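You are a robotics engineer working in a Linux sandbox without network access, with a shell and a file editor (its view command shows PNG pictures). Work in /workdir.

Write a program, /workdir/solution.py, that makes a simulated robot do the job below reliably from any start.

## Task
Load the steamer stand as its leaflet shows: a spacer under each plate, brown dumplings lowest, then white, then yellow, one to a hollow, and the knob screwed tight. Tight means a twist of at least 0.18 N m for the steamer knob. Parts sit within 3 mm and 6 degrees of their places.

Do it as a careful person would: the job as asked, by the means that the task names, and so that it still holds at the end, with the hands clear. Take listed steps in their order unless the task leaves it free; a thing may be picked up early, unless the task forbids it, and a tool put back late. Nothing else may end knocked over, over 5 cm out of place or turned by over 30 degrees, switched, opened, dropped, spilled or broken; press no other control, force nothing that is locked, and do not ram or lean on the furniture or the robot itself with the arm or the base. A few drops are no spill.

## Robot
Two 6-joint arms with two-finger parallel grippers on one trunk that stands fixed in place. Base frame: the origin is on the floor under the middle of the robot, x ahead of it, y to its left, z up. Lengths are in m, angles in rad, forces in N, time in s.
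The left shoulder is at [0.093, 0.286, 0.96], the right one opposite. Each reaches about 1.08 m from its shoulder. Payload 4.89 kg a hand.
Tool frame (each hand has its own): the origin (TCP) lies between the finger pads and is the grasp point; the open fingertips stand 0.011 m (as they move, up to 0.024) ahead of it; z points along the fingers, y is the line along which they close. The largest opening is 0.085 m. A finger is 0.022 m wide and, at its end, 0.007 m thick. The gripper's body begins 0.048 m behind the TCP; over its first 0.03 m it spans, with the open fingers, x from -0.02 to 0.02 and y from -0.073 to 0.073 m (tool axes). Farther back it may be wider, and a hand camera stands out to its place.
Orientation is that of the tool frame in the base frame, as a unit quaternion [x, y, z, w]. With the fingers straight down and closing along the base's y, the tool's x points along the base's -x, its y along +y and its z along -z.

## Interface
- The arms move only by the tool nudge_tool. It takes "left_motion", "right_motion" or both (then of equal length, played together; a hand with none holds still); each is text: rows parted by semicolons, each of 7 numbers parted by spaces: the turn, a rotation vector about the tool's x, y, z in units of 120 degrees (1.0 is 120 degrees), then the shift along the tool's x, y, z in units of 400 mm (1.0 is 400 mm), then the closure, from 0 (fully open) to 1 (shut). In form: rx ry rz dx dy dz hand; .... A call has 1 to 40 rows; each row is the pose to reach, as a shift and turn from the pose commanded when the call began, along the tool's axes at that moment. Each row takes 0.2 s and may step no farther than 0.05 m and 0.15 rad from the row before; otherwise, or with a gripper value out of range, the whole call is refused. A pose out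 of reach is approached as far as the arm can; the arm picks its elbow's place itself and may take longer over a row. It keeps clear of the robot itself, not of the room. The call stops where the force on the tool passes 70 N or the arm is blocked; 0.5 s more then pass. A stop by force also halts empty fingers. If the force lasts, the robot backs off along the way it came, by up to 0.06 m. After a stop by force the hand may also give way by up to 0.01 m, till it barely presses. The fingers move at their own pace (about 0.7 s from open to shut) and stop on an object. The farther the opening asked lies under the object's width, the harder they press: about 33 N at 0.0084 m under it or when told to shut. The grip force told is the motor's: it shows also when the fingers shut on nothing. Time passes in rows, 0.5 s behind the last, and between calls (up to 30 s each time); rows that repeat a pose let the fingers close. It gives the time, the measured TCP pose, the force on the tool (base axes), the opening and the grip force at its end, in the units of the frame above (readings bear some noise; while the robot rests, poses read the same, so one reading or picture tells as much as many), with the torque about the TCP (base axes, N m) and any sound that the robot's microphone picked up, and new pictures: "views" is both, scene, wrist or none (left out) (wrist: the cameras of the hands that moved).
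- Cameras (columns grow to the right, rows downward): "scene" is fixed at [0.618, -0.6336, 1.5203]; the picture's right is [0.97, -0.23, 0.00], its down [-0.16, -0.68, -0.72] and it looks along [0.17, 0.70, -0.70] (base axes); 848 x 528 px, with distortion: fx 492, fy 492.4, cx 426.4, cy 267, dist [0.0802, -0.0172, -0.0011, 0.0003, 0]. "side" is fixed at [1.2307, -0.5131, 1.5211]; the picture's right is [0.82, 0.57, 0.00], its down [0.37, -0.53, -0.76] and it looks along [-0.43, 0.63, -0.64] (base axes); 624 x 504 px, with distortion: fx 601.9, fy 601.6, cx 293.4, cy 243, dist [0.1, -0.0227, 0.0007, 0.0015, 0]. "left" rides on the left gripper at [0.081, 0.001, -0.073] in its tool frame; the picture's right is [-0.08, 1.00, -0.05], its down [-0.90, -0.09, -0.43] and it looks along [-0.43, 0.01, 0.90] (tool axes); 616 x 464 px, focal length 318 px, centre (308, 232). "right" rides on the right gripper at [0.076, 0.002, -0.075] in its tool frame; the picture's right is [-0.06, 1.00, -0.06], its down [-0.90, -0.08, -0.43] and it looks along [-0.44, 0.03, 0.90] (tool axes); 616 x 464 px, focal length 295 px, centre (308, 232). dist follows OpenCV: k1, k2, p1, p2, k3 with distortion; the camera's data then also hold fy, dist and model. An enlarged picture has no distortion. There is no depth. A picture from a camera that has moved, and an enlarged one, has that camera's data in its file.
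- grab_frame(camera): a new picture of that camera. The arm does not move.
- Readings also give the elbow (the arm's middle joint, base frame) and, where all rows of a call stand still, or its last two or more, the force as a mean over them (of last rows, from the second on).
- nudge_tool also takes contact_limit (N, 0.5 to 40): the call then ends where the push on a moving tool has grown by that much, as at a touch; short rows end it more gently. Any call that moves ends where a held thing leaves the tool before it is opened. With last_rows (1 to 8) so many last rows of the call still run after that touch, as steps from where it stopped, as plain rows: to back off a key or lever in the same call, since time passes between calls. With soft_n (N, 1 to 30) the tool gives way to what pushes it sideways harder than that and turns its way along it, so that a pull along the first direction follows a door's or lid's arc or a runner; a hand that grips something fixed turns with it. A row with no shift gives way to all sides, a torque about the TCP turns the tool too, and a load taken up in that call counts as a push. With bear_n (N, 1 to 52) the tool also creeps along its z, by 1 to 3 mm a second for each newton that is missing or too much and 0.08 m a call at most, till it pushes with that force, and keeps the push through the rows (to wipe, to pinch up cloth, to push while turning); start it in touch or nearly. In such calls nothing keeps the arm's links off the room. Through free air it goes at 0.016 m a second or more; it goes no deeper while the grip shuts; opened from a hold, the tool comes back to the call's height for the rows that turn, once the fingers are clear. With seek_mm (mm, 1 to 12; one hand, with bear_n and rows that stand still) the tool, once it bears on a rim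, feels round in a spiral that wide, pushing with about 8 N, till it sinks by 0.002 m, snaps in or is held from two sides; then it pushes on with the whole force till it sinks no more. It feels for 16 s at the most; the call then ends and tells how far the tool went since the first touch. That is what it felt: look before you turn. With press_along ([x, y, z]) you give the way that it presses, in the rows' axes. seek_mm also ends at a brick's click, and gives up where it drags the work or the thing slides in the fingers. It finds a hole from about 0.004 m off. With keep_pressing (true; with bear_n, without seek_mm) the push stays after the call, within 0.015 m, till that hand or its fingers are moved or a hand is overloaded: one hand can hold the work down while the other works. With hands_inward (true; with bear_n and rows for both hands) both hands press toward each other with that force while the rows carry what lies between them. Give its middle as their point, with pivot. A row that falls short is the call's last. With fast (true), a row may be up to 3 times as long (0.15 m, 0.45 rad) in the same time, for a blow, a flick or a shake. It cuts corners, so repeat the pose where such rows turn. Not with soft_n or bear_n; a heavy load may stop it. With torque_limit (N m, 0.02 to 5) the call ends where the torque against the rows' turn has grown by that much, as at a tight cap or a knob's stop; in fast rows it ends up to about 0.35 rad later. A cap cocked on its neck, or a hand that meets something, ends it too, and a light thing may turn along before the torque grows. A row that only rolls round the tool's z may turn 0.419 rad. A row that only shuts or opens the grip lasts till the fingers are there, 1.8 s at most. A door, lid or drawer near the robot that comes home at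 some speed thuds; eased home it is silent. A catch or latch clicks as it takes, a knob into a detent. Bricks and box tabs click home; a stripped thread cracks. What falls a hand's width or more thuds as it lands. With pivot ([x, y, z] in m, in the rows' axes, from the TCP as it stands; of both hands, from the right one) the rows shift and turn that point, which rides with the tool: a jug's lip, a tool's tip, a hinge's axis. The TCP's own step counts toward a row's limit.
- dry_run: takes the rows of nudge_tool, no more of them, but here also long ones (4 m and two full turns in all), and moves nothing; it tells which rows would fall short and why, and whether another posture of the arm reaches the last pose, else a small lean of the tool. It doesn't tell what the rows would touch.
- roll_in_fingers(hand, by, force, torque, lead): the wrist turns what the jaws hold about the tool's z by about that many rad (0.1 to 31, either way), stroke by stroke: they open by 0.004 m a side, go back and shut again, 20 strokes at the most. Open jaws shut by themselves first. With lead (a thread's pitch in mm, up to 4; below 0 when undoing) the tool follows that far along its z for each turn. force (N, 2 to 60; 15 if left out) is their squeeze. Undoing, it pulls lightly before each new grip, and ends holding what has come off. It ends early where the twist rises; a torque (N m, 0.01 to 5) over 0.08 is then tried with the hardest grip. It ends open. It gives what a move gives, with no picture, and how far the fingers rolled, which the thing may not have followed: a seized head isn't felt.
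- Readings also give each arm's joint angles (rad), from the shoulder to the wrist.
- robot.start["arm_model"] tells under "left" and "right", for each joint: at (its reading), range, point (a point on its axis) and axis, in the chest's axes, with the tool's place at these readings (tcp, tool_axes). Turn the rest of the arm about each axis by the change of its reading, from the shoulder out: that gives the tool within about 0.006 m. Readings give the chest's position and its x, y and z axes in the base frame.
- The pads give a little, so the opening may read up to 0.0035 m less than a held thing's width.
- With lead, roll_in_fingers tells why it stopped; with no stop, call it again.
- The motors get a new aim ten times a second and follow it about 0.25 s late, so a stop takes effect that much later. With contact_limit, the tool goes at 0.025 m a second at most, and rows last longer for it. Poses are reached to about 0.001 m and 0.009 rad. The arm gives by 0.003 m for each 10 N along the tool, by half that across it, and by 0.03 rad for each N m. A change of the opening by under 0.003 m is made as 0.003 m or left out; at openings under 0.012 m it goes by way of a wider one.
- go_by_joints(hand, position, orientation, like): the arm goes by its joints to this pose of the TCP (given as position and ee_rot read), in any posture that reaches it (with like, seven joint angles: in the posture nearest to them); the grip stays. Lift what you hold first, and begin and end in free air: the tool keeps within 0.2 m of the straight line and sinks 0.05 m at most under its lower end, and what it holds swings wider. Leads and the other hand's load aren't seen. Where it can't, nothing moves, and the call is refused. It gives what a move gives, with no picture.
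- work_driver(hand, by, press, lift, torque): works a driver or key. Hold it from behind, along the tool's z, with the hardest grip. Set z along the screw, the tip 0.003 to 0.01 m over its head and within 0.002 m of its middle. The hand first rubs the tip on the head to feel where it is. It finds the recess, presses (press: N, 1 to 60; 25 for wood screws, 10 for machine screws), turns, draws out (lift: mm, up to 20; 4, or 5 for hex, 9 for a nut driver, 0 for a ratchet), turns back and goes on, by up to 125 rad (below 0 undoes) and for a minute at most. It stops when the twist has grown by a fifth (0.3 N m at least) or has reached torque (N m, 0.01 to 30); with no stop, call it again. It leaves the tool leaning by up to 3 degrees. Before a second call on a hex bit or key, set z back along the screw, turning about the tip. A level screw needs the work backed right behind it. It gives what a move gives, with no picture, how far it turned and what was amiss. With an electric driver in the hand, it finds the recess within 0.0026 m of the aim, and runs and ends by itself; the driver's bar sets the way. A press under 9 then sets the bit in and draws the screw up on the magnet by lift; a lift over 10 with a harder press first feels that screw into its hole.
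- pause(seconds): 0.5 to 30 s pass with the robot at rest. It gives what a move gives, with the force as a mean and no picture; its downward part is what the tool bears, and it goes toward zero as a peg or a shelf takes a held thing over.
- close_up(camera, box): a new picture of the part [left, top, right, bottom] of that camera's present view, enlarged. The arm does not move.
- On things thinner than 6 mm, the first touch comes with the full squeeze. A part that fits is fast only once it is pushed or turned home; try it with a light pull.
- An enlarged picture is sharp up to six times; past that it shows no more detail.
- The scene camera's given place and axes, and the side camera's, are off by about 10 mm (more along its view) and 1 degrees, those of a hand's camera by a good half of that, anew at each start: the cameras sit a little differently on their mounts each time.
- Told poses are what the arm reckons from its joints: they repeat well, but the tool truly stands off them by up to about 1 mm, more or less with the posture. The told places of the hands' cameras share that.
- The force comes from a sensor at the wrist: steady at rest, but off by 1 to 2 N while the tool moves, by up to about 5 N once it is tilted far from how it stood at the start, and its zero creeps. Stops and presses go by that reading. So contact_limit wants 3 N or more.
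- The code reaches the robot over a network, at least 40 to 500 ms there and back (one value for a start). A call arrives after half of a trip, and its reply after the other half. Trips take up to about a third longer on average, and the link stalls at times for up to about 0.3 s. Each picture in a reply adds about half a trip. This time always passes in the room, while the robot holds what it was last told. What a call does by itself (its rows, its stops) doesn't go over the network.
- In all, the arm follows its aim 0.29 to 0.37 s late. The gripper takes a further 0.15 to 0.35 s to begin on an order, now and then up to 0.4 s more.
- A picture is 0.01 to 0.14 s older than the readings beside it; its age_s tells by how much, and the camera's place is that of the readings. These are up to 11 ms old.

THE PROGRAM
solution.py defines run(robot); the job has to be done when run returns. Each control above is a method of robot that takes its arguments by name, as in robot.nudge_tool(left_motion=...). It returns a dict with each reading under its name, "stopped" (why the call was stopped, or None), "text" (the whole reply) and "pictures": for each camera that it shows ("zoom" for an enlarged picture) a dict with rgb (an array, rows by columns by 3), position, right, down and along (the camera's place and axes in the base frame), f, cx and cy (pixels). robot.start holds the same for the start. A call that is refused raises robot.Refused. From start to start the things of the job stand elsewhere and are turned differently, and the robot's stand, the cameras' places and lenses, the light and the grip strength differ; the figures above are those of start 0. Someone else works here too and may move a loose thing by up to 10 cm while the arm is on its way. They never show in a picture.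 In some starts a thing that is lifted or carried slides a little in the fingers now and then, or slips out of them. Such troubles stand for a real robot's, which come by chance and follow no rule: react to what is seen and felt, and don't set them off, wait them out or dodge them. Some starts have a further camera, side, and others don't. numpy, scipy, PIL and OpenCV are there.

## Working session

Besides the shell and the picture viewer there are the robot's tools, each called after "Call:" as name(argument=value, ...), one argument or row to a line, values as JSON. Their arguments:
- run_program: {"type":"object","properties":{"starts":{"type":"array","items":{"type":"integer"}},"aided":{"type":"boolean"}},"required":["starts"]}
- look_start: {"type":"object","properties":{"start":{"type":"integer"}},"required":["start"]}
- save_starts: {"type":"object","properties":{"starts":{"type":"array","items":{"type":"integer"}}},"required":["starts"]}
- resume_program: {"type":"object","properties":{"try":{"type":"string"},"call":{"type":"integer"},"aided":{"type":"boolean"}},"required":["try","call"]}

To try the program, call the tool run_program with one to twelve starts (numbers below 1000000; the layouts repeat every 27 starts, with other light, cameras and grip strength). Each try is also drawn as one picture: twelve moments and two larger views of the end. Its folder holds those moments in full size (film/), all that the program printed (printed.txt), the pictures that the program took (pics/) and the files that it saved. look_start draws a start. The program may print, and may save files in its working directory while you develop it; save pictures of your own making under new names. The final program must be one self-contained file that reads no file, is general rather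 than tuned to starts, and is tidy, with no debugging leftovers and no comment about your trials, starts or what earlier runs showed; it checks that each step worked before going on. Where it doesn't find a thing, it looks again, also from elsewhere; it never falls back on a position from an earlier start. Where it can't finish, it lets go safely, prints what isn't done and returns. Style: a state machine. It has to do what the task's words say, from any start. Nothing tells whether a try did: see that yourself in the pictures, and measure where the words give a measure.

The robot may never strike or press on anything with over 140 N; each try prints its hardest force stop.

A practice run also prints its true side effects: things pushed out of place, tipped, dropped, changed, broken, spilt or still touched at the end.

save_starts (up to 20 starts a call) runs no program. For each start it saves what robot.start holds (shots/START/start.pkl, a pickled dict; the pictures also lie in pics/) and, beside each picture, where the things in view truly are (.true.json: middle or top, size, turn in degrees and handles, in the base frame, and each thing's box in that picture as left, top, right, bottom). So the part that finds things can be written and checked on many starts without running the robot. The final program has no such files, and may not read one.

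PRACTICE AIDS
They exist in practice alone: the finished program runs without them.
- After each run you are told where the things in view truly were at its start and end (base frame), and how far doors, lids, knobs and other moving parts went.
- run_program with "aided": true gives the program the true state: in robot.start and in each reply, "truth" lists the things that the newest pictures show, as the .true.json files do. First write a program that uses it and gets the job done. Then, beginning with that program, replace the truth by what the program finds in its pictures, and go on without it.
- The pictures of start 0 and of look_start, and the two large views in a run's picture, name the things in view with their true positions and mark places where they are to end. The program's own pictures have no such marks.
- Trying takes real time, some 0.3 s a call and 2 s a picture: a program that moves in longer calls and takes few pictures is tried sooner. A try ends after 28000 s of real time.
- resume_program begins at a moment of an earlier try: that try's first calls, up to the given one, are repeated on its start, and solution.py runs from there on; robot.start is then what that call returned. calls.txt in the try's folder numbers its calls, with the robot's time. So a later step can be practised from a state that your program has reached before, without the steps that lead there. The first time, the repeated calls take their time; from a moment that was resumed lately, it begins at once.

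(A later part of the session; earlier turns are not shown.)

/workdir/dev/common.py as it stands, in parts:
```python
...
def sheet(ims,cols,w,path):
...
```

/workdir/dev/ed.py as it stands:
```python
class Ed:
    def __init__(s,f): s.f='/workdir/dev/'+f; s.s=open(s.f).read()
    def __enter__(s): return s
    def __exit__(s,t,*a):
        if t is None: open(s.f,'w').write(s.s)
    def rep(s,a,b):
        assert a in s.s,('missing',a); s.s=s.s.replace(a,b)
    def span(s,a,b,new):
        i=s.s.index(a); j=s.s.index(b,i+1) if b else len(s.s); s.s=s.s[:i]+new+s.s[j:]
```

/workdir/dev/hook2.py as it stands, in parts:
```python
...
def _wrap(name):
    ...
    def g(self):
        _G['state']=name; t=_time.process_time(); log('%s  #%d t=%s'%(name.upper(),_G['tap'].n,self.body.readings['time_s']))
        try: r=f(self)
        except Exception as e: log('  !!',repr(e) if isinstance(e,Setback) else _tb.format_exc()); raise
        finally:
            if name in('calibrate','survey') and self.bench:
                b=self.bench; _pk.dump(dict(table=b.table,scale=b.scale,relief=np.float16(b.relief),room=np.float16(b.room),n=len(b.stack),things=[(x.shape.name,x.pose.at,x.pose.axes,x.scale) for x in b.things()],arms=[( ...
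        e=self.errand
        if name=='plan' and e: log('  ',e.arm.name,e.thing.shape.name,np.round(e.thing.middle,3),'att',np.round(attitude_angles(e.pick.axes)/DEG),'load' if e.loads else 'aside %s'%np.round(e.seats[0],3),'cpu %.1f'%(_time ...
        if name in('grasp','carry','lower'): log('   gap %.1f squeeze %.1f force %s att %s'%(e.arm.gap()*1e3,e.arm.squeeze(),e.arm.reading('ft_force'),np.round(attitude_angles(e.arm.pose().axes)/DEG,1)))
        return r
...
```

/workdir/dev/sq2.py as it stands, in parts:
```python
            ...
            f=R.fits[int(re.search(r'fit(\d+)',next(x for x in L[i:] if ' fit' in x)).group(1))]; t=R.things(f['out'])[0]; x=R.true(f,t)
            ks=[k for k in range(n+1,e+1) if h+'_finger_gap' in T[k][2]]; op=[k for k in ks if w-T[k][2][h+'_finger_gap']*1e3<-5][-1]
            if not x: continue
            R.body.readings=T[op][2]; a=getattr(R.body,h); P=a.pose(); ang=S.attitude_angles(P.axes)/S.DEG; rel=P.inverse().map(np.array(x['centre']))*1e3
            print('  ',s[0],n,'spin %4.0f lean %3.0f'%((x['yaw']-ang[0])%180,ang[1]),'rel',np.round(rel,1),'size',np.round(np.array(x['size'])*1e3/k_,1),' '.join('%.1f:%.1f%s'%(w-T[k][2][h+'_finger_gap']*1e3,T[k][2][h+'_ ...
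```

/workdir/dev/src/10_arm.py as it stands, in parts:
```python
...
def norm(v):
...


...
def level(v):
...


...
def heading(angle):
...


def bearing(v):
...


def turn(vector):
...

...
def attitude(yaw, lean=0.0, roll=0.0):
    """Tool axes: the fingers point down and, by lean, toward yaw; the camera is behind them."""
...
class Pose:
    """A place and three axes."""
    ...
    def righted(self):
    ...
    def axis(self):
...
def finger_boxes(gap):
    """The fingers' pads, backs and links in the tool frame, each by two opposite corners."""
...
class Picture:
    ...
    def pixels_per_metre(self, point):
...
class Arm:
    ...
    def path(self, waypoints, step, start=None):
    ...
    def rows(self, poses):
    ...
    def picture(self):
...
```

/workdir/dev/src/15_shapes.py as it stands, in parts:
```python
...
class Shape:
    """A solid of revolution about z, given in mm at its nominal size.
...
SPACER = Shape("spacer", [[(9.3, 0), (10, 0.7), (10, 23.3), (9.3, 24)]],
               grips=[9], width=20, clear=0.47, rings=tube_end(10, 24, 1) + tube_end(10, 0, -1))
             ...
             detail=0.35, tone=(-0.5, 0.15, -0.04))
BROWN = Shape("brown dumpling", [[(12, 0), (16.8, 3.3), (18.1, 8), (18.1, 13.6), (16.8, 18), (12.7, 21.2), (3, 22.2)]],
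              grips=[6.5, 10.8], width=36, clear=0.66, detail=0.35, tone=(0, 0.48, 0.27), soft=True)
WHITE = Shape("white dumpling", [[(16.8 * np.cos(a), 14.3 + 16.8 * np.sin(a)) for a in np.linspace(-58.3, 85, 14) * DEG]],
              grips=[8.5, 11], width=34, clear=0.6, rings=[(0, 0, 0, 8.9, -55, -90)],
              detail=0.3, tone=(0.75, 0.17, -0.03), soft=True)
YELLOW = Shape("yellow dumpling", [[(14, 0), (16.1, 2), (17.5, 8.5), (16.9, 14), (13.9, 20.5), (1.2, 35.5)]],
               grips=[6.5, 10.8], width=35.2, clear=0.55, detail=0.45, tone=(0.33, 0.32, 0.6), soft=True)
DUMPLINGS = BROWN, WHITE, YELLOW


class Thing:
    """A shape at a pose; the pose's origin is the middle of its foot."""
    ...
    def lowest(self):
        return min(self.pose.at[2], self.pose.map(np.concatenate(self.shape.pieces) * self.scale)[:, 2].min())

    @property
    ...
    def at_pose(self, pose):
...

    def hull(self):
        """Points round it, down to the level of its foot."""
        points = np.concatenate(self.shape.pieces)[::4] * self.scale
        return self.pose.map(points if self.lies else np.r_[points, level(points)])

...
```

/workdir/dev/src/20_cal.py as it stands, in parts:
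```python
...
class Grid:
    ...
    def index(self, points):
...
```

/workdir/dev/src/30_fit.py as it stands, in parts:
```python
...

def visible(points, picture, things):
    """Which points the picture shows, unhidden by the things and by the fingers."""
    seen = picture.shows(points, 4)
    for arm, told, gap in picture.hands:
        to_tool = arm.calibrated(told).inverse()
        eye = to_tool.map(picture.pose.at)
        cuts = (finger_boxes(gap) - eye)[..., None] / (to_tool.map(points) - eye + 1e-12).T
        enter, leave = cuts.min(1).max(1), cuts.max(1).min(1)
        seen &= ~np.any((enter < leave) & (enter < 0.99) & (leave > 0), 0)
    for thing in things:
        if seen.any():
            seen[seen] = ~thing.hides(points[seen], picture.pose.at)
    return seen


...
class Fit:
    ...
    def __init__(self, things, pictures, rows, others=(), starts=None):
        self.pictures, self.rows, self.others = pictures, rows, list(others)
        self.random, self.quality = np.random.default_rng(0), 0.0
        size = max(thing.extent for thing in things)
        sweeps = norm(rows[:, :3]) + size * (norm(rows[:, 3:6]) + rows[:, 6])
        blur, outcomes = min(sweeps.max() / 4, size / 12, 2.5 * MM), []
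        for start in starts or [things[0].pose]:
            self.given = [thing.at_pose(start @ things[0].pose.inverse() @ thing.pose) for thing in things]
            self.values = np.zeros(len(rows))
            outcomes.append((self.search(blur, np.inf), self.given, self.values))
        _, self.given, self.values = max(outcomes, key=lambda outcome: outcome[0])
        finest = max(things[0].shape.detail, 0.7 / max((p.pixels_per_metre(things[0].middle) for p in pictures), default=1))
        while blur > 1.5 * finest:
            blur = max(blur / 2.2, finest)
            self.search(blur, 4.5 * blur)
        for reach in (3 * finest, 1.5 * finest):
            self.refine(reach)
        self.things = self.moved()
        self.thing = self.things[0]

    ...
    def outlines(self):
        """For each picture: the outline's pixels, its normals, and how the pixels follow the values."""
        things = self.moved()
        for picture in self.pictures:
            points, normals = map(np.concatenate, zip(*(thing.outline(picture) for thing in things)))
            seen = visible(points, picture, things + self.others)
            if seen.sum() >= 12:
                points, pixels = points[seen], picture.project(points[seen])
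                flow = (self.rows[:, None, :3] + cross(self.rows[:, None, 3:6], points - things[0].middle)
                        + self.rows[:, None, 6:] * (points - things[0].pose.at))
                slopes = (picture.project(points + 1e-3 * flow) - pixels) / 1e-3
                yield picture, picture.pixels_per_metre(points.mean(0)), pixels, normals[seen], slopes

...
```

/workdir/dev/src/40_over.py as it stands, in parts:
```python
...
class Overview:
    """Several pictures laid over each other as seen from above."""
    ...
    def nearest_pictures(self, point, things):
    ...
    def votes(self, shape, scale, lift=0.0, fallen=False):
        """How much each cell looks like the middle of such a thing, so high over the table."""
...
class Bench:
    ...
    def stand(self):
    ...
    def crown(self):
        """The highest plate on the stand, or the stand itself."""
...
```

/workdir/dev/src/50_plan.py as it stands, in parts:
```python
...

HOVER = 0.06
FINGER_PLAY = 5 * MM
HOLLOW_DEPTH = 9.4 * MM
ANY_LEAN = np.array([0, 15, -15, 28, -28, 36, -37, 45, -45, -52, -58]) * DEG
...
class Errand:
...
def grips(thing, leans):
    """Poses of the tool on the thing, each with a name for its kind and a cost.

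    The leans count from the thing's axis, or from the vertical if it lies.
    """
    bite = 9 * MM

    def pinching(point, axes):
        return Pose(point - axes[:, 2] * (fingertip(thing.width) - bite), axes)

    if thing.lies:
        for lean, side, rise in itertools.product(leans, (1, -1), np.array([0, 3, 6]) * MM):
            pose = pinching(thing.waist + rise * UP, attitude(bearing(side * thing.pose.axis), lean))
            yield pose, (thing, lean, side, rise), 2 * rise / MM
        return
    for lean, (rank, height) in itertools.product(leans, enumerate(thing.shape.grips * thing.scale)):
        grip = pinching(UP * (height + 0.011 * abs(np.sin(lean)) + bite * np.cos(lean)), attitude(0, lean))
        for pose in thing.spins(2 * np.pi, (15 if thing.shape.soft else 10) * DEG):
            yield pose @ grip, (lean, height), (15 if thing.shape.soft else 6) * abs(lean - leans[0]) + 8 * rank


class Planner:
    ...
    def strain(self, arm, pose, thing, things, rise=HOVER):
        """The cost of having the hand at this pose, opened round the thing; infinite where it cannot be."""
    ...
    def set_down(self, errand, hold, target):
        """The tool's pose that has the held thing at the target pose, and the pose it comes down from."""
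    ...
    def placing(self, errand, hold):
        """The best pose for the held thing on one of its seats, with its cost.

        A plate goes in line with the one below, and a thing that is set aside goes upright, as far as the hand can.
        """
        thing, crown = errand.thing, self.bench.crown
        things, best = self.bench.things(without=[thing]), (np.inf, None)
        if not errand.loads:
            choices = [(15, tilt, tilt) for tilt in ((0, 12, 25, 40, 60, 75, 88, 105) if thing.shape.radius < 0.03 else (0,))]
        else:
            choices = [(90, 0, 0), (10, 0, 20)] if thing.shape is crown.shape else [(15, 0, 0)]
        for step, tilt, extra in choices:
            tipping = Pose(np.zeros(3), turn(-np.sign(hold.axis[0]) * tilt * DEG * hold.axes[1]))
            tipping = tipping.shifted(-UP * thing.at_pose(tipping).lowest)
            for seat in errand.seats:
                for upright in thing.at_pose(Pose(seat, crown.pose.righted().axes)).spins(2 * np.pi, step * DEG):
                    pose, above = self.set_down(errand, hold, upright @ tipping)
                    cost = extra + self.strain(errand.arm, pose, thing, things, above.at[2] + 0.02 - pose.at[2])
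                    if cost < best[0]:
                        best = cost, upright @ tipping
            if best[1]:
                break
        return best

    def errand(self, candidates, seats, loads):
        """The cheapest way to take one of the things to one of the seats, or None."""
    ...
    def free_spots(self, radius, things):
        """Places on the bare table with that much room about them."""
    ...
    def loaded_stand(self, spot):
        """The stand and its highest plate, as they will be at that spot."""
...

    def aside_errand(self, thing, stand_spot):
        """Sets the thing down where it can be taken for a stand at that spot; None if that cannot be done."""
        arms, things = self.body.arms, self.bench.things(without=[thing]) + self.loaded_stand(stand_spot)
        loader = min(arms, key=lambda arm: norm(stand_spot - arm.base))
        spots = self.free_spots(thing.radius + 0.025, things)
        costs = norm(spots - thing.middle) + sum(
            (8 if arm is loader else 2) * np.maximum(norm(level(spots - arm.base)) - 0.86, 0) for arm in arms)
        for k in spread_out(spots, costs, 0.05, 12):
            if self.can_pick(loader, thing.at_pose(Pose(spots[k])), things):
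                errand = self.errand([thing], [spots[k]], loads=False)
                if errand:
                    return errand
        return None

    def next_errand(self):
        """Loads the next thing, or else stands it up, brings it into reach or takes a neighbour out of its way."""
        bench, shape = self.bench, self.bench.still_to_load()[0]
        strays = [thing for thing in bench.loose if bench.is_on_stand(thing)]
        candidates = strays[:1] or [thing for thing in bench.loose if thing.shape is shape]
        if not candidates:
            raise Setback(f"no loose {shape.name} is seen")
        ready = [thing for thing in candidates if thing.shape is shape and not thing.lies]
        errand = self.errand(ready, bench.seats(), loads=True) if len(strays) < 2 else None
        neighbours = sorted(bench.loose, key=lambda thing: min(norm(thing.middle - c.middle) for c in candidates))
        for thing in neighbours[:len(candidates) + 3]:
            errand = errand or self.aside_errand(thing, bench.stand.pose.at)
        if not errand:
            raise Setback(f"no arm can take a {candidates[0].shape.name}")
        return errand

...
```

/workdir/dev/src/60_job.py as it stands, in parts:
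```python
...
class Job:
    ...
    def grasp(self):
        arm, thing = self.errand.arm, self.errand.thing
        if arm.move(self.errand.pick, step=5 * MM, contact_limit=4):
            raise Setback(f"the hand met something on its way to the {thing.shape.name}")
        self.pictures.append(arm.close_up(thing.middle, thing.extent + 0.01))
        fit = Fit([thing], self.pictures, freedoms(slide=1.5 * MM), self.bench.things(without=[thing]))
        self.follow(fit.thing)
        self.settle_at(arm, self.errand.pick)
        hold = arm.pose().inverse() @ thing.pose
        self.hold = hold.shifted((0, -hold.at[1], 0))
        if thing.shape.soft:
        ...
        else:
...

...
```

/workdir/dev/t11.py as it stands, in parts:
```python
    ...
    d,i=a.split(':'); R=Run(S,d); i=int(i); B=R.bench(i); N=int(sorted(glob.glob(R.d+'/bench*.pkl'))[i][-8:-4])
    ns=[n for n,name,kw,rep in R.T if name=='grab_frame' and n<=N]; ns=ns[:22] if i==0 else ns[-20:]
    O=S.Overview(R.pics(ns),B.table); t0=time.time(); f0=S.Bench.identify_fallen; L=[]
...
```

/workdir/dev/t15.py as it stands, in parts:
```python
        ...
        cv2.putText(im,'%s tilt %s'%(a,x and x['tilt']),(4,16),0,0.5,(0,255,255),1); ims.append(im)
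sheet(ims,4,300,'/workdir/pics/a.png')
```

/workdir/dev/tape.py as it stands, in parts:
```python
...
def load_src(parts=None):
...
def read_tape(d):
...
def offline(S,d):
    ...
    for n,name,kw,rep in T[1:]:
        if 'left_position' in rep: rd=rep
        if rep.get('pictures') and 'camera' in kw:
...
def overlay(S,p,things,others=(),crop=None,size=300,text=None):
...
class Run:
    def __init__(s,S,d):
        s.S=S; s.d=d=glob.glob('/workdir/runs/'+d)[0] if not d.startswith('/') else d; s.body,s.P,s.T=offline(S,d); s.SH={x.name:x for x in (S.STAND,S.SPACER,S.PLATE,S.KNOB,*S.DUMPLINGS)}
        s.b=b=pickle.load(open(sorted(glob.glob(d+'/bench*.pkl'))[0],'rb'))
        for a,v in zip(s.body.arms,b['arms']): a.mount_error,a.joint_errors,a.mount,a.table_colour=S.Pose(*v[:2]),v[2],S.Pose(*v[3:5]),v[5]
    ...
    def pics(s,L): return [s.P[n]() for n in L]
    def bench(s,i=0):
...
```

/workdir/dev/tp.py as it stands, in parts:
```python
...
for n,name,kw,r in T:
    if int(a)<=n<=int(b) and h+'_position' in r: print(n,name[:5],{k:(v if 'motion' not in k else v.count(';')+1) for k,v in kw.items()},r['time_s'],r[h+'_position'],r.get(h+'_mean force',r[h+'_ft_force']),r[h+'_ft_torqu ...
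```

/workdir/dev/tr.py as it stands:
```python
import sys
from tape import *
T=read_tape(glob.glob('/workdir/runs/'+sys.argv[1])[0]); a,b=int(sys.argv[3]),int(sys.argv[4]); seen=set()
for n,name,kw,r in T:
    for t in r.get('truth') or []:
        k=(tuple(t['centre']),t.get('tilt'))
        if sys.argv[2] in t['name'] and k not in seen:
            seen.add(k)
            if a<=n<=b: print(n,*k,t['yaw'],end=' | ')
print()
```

```bash
cd /workdir/dev && cat > t16.py <<'E'
from tape import *
for d in [x for a in sys.argv[1:] for x in sorted(glob.glob('/workdir/runs/'+a))]:
    try: T=read_tape(d)
    except Exception: continue
    prev=T[0][3]
    for n,name,kw,r in T[1:]:
        if 'contact_limit' in kw and r['stopped']:
            h='left' if 'left_motion' in kw else 'right'; rows=kw[h+'_motion'].split(';'); L=np.linalg.norm(np.array(rows[-1].split(),float)[3:6])*400
            went=np.linalg.norm(np.subtract(r[h+'_position'],prev[h+'_position']))*1e3
            print(d.split('/')[-1],n,'lim',kw['contact_limit'],'went %.1f of %.1f'%(went,L),'dF',np.round(np.subtract(r[h+'_ft_force'],prev[h+'_ft_force']),1),'gap %.1f'%(r[h+'_finger_gap']*1e3),r[h+'_finger_force'],r['stopped'][:70])
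        if 'left_position' in r: prev=r
E
python t16.py '028*' '023*' '022*' '019*' '017*'
```

```text
028_start10 491 lim 6 went 16.6 of 20.0 dF [-0.3  0.5  1.5] gap 32.9 30.6 stopped in row 12 (right hand): the force on the tool changed by as mu
028_start12 494 lim 6 went 8.7 of 19.9 dF [ 0.6 -0.2  0.1] gap 29.5 32.9 stopped in row 9 (right hand): the force on the tool changed by as muc
028_start13 513 lim 6 went 18.3 of 20.1 dF [ 1.  -2.8  0.2] gap 33.5 40.9 stopped in row 12 (right hand): the force on the tool changed by as mu
028_start17 594 lim 6 went 18.3 of 20.0 dF [-0.1  0.1  0.4] gap 34.4 38.8 stopped in row 12 (right hand): the force on the tool changed by as mu
028_start4 605 lim 6 went 15.9 of 19.8 dF [0.5 0.5 1. ] gap 29.7 36.7 stopped in row 12 (right hand): the force on the tool changed by as mu
023_start15 432 lim 4 went 59.4 of 60.2 dF [-0.1 -0.1  0.3] gap 45.1 0.0 stopped in row 13 (right hand): the force on the tool changed by as mu
023_start22 521 lim 4 went 56.5 of 60.0 dF [ 0.  -0.1 -0.3] gap 43.5 0.0 stopped in row 12 (right hand): the force on the tool changed by as mu
023_start22 577 lim 4 went 57.9 of 60.0 dF [ 0.2  0.1 -1. ] gap 43.1 0.0 stopped in row 13 (right hand): the force on the tool changed by as mu
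022_start1 487 lim 4 went 15.4 of 60.1 dF [-0.1  0.2  1.1] gap 47.5 0.1 stopped in row 6 (right hand): the force on the tool changed by as muc
022_start1 527 lim 4 went 15.5 of 60.0 dF [-0.3  0.2  1.6] gap 47.1 0.0 stopped in row 6 (right hand): the force on the tool changed by as muc
022_start1 567 lim 4 went 15.0 of 59.9 dF [ 0.3 -0.2  0.9] gap 47.1 0.1 stopped in row 5 (right hand): the force on the tool changed by as muc
022_start1 607 lim 4 went 15.1 of 59.8 dF [-0.2  0.1  1.2] gap 47.1 0.0 stopped in row 6 (right hand): the force on the tool changed by as muc
```

```bash
cd /workdir/dev && cp -r src src_bak1 && cat > /tmp/e1.py <<'E'
import sys; sys.path.insert(0,'/workdir/dev')
from ed import Ed
with Ed('src/15_shapes.py') as e:
    e.rep('''width=34, clear=0.6, rings=[(0, 0, 0, 8.9, -55, -90)],
              detail=0.3,''','''width=34, clear=0.6, detail=0.3,''')
    e.rep('grips=[6.5, 10.8], width=35.2','grips=[5.5, 8], width=35.2')
    e.rep('''BROWN = Shape("brown dumpling", [[(12''','''BROWN = Shape("brown dumpling",
              [[(12''')
    e.rep('''WHITE = Shape("white dumpling", [[(16''','''WHITE = Shape("white dumpling",
              [[(16''')
    e.rep('DUMPLINGS = BROWN, WHITE, YELLOW\n','DUMPLINGS = BROWN, WHITE, YELLOW\nALIKE_EITHER_WAY_UP = SPACER, BROWN\n')
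    e.rep('''        return min(self.pose.at[2], self.pose.map(np.concatenate(self.shape.pieces) * self.scale)[:, 2].min())
''','''        return min(self.pose.at[2], self.span(UP)[0])
''')
    e.rep('''    def hull(self):''','''    def span(self, direction):
        """Where it begins and ends along the direction."""
        along = self.pose.map(np.concatenate(self.shape.pieces) * self.scale) @ direction
        return np.array([along.min(), along.max()])

    def hull(self):''')
with Ed('src/30_fit.py') as e:
    e.span('def visible(','    seen = picture.shows','''def visible(points, picture, things, padding=0.0):
    """Which points the picture shows, unhidden by the things and by the fingers with that padding on their pads."""
''')
    e.rep('''        cuts = (finger_boxes(gap) - eye)''','''        boxes = np.concatenate([finger_boxes(opening) for opening in {gap, max(gap - 2 * padding, 0)}])
        cuts = (boxes - eye)''')
    e.rep('seen = visible(points, picture, things + self.others)','seen = visible(points, picture, things + self.others, things[0].shape.soft * 7 * MM)')
    e.rep('''        finest = max(things[0].shape.detail, 0.7 / max((p.pixels_per_metre(things[0].middle) for p in pictures), default=1))
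''','''        density = max((picture.pixels_per_metre(things[0].middle) for picture in pictures), default=1)
        finest = max(things[0].shape.detail, 0.7 / density)
''')
with Ed('src/50_plan.py') as e:
    e.span('    if thing.lies:\n','    for lean, (rank','''    if thing.lies:
        for skew in np.arange(0, 360, 22.5 if thing.shape.soft else 180) * DEG:
            yaw = bearing(thing.pose.axis) + skew
            across = heading(yaw + 90 * DEG)
            centre = thing.waist + across * (thing.span(across).mean() - thing.waist @ across)
            for lean, rise in itertools.product(leans, np.array([0, 3, 6]) * MM):
                yield (pinching(centre + rise * UP, attitude(yaw, lean)), (thing, lean, skew, rise),
                       2 * rise / MM + 40 * abs(np.sin(skew)))
        return
''')
    e.span('        if not errand.loads:\n            choices','        return best\n\n    def errand','''        if errand.loads:
            level_axes = crown.pose.righted().axes
            choices = ([(level_axes, 90, 0), (level_axes, 10, 20)] if thing.shape is crown.shape
                       else [(level_axes, 15, 0)])
        else:
            choices = [(turn(-np.sign(hold.axis[0]) * tilt * DEG * hold.axes[1]), 15, tilt)
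                       for tilt in (0, 12, 25, 40, 60, 75, 88, 105) if thing.shape.radius < 0.03 or not tilt]
            choices += [((errand.pick @ hold).axes, 15, 120)]
        for axes, step, extra in choices:
            resting = Pose(-UP * thing.at_pose(Pose(np.zeros(3), axes)).lowest, axes)
            for seat, spin in itertools.product(errand.seats, np.arange(0, 360, step) * DEG):
                target = Pose(seat, turn(spin * UP)) @ resting
                pose, above = self.set_down(errand, hold, target)
                cost = extra + self.strain(errand.arm, pose, thing, things, above.at[2] + 0.02 - pose.at[2])
                if cost < best[0]:
                    best = cost, target
            if best[1]:
                break
''')
    e.span('    def aside_errand','        costs = norm(spots - thing.middle)','''    def aside_errand(self, thing, stand_spot, shunned=()):
        """Sets the thing down, away from the shunned ones, where it can be taken for a stand at that spot.

        Returns None if that cannot be done.
        """
        arms, things = self.body.arms, self.bench.things(without=[thing]) + self.loaded_stand(stand_spot)
        loader = min(arms, key=lambda arm: norm(stand_spot - arm.base))
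        spots = self.free_spots(thing.radius + 0.025, things)
        for other in shunned:
            spots = spots[norm(level(spots - other.middle)) > thing.radius + ELBOW_ROOM + 0.01]
''')
    e.span('        neighbours = sorted(','        if not errand:','''        for thing in candidates:
            errand = errand or self.aside_errand(thing, bench.stand.pose.at)
        gaps = {thing: min(norm(level(thing.middle - wanted.middle)) for wanted in candidates) - thing.radius
                for thing in bench.loose if thing not in candidates}
        for thing in sorted(gaps, key=gaps.get):
            if gaps[thing] < ELBOW_ROOM:
                errand = errand or self.aside_errand(thing, bench.stand.pose.at, candidates)
''')
    e.rep('HOVER = 0.06\n','HOVER = 0.06\nELBOW_ROOM = 0.07\n')
E
python /tmp/e1.py && (python t10.py '028*' & python t11.py 023_start15:1 023_start22:1 ; wait); ls ../runs/023_start15/bench* ../runs/023_start22/bench*
```

```text
10 Rkn>(0.67,-0.18) Rst>(0.80,-0.07) Rsp Lpl Rbr Rbr Rbr Rbr Rsp Lpl Rwh Rwh Rwh Rwh Rsp Lpl Rye Rye Rye Rye Rkn 37s
11 Rsp>(0.64,-0.07) Lst>(0.80,-0.03) Rsp Lpl Rbr Rbr Rbr Rbr Rsp Lpl Rwh Rwh Rwh Rwh Rsp Lpl Rye Rye Rye Rye Rkn 33s
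12 Lst>(0.80,-0.03) Rkn>(0.65,-0.10) Rsp Lpl Rbr Rbr Rbr Rbr Lsp Lpl Rwh Rwh Rwh Rwh Rsp Lpl Rye Rye Rye Rye Rkn 46s
023_start15:1 51s missing {} sp 0.47 [ 0.642 -0.142  0.755] t89; sp 0.28 [ 0.897 -0.362  0.753] t90; sp 0.42 [ 0.822 -0.399  0.748] t76; sp 0.28 [ 0.855 -0.37   0.754] t58; sp 0.35 [ 0.772 -0.153  0.749] t70; sp 0.25 [0.781 0.051 0.754] t56; sp 0.26 [ 0.78  -0.051  0.751] t64; sp 0.21 [ 0.773 -0.051  0.754] t52; sp 0.66 [0.823 0.011 0.746] t90; sp 0.17 [ 0.779 -0.051  0.759] t31
023_start22:1 77s missing {} br 0.51 [ 0.772 -0.311  0.759] t128; br 0.01 [0.749 0.347 0.753] t41; br 0.01 [0.732 0.154 0.749] t73; br 0.01 [0.797 0.375 0.752] t122; br 0.00 [0.827 0.324 0.751] t42; br 0.00 [ 0.724 -0.048  0.75 ] t130; br 0.00 [ 0.734 -0.132  0.76 ] t91; br 0.00 [ 0.706 -0.082  0.754] t109; br 0.00 [ 0.802 -0.102  0.744] t81; br 0.00 [ 0.754 -0.036  0.755] t115; sp 0.45 [ 0.654 -0.306  0.752] t89; sp 0.37 [ 0.768 -0.176  0.746] t70; sp 0.39 [1.112 0.141 0.769] t86; sp 0.48 [ 0.692 -0.385  0.751] t65; sp 0.32 [ 0.834 -0.184  0.752] t58; sp 0.19 [ 0.771 -0.131  0.751] t48; sp 0.53 [ 0.734 -0.038  0.745] t55; sp 0.81 [ 0.756 -0.031  0.74 ] t71; sp 0.72 [ 0.805 -0.068  0.741] t81; sp 0.73 [ 0.805 -0.096  0.742] t90
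13 Rkn>(0.64,-0.09) Rst>(0.80,-0.03) Rsp Lpl Rbr Rbr Rbr Rbr Lsp Lpl Rwh Rwh Rwh Rwh Rsp Lpl Rye Rye Rye Rye Rkn 37s
17 Lst>(0.76,0.05) Lkn>(0.70,-0.12) Rsp Lpl Rbr Rbr Rbr Rbr Rsp Lpl Rwh Rwh Rwh Rwh Rsp Lpl Rye Rye Rye Rye Rkn 28s
4 Lst>(0.77,0.02) Rkn>(0.68,-0.16) Rsp Lpl Rbr Rbr Rbr Rbr Rsp Lpl Rwh Rwh Rwh Rwh Rsp Lpl Rye Rye Rye Rye Rkn 31s
../runs/023_start15/bench0037.pkl
../runs/023_start15/bench0111.pkl
../runs/023_start15/bench0217.pkl
../runs/023_start15/bench0348.pkl
../runs/023_start15/bench0468.pkl
../runs/023_start15/bench0834.pkl
../runs/023_start15/bench0973.pkl
../runs/023_start15/bench1015.pkl
../runs/023_start15/bench1057.pkl
../runs/023_start22/bench0037.pkl
../runs/023_start22/bench0092.pkl
../runs/023_start22/bench0199.pkl
../runs/023_start22/bench0329.pkl
../runs/023_start22/bench0407.pkl
../runs/023_start22/bench0557.pkl
../runs/023_start22/bench0613.pkl
../runs/023_start22/bench0745.pkl
../runs/023_start22/bench0839.pkl
../runs/023_start22/bench1023.pkl
```

```bash
cd /workdir/dev && python tr.py 023_start15 spacer 0 1100; python tr.py 023_start22 spacer 0 1100; cat > t17.py <<'E'
from tape import *
S=load_src(); ims=[]
for d,i,p in (('023_start15',1,(0.629,-0.137)),('023_start22',1,(0.661,-0.305))):
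    R=Run(S,d); B=R.bench(i); N=int(sorted(glob.glob(R.d+'/bench*.pkl'))[i][-8:-4])
    ns=[n for n,name,kw,rep in R.T if name=='grab_frame' and n<=N][-20:]
    O=S.Overview(R.pics(ns),B.table); t=S.Thing(S.SPACER,S.Pose((*p,B.table)),B.scale); print(B.table)
    ims+=[overlay(S,q,[t],B.things(),crop=3,text=d) for q in O.nearest_pictures(t.top,B.stack)[:5]]
    v=O.votes(S.SPACER,B.scale,0,True); r,c=O.grid.index(t.middle); im=cv2.resize(np.uint8(np.clip(v[r-40:r+40,c-40:c+40]*255,0,255)),(300,300)); ims.append(cv2.cvtColor(im,cv2.COLOR_GRAY2BGR))
sheet(ims,6,300,'/workdir/pics/a.png')
E
python t17.py
```

```text
0 (0.644, -0.183, 0.76) 0 -10.0 | 0 (0.887, -0.081, 0.76) 0 153.0 | 0 (1.092, -0.262, 0.76) 0 -27.0 | 64 (0.643, -0.183, 0.785) 0 -11.0 | 67 (0.643, -0.183, 0.819) 0 -11.0 | 68 (0.653, -0.181, 0.827) 29 -14.0 | 69 (0.642, -0.142, 0.757) 90 106.0 | 126 (0.887, -0.081, 0.785) 0 153.0 | 129 (0.769, 0.0, 0.955) 0 169.0 | 131 (0.77, 0.0, 0.955) 0 169.0 | 134 (0.77, 0.0, 0.935) 0 169.0 | 135 (0.77, 0.0, 0.773) 0 169.0 | 136 (0.77, 0.0, 0.772) 0 170.0 | 305 (0.756, 0.018, 0.772) 0 172.0 | 306 (0.752, 0.027, 0.772) 0 172.0 | 391 (0.752, 0.025, 0.772) 0 172.0 | 507 (0.642, -0.14, 0.757) 90 109.0 | 637 (0.636, -0.142, 0.757) 90 108.0 | 675 (0.635, -0.142, 0.757) 90 108.0 | 701 (0.629, -0.137, 0.757) 90 113.0 | 742 (1.092, -0.262, 0.784) 0 -22.0 | 745 (0.753, 0.026, 0.956) 0 8.0 | 751 (0.753, 0.025, 0.936) 0 8.0 | 752 (0.752, 0.025, 0.825) 0 8.0 | 
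0 (0.621, -0.357, 0.755) 0 31.0 | 0 (0.922, -0.328, 0.755) 0 103.0 | 0 (0.647, -0.164, 0.755) 0 54.0 | 44 (0.621, -0.357, 0.756) 0 31.0 | 45 (0.621, -0.357, 0.78) 0 31.0 | 48 (0.62, -0.357, 0.816) 0 31.0 | 49 (0.631, -0.359, 0.822) 29 35.0 | 50 (0.653, -0.305, 0.753) 90 86.0 | 106 (0.647, -0.164, 0.756) 0 54.0 | 107 (0.647, -0.164, 0.78) 0 54.0 | 110 (0.755, -0.084, 0.94) 0 54.0 | 111 (0.755, -0.084, 0.939) 0 54.0 | 113 (0.754, -0.084, 0.939) 0 54.0 | 115 (0.754, -0.085, 0.941) 0 54.0 | 116 (0.755, -0.085, 0.92) 0 54.0 | 117 (0.755, -0.085, 0.768) 0 54.0 | 118 (0.755, -0.085, 0.767) 0 54.0 | 285 (0.751, -0.076, 0.767) 0 53.0 | 521 (0.654, -0.305, 0.753) 90 86.0 | 577 (0.661, -0.305, 0.753) 90 87.0 | 680 (0.923, -0.328, 0.756) 0 103.0 | 681 (0.922, -0.328, 0.781) 0 103.0 | 684 (0.752, -0.075, 0.939) 0 131.0 | 690 (0.752, -0.075, 0.92) 0 131.0 | 691 (0.751, -0.075, 0.817) 1 131.0 | 692 (0.751, -0.075, 0.817) 0 131.0 | 
0.7480203278628438
0.7446142048424585
```

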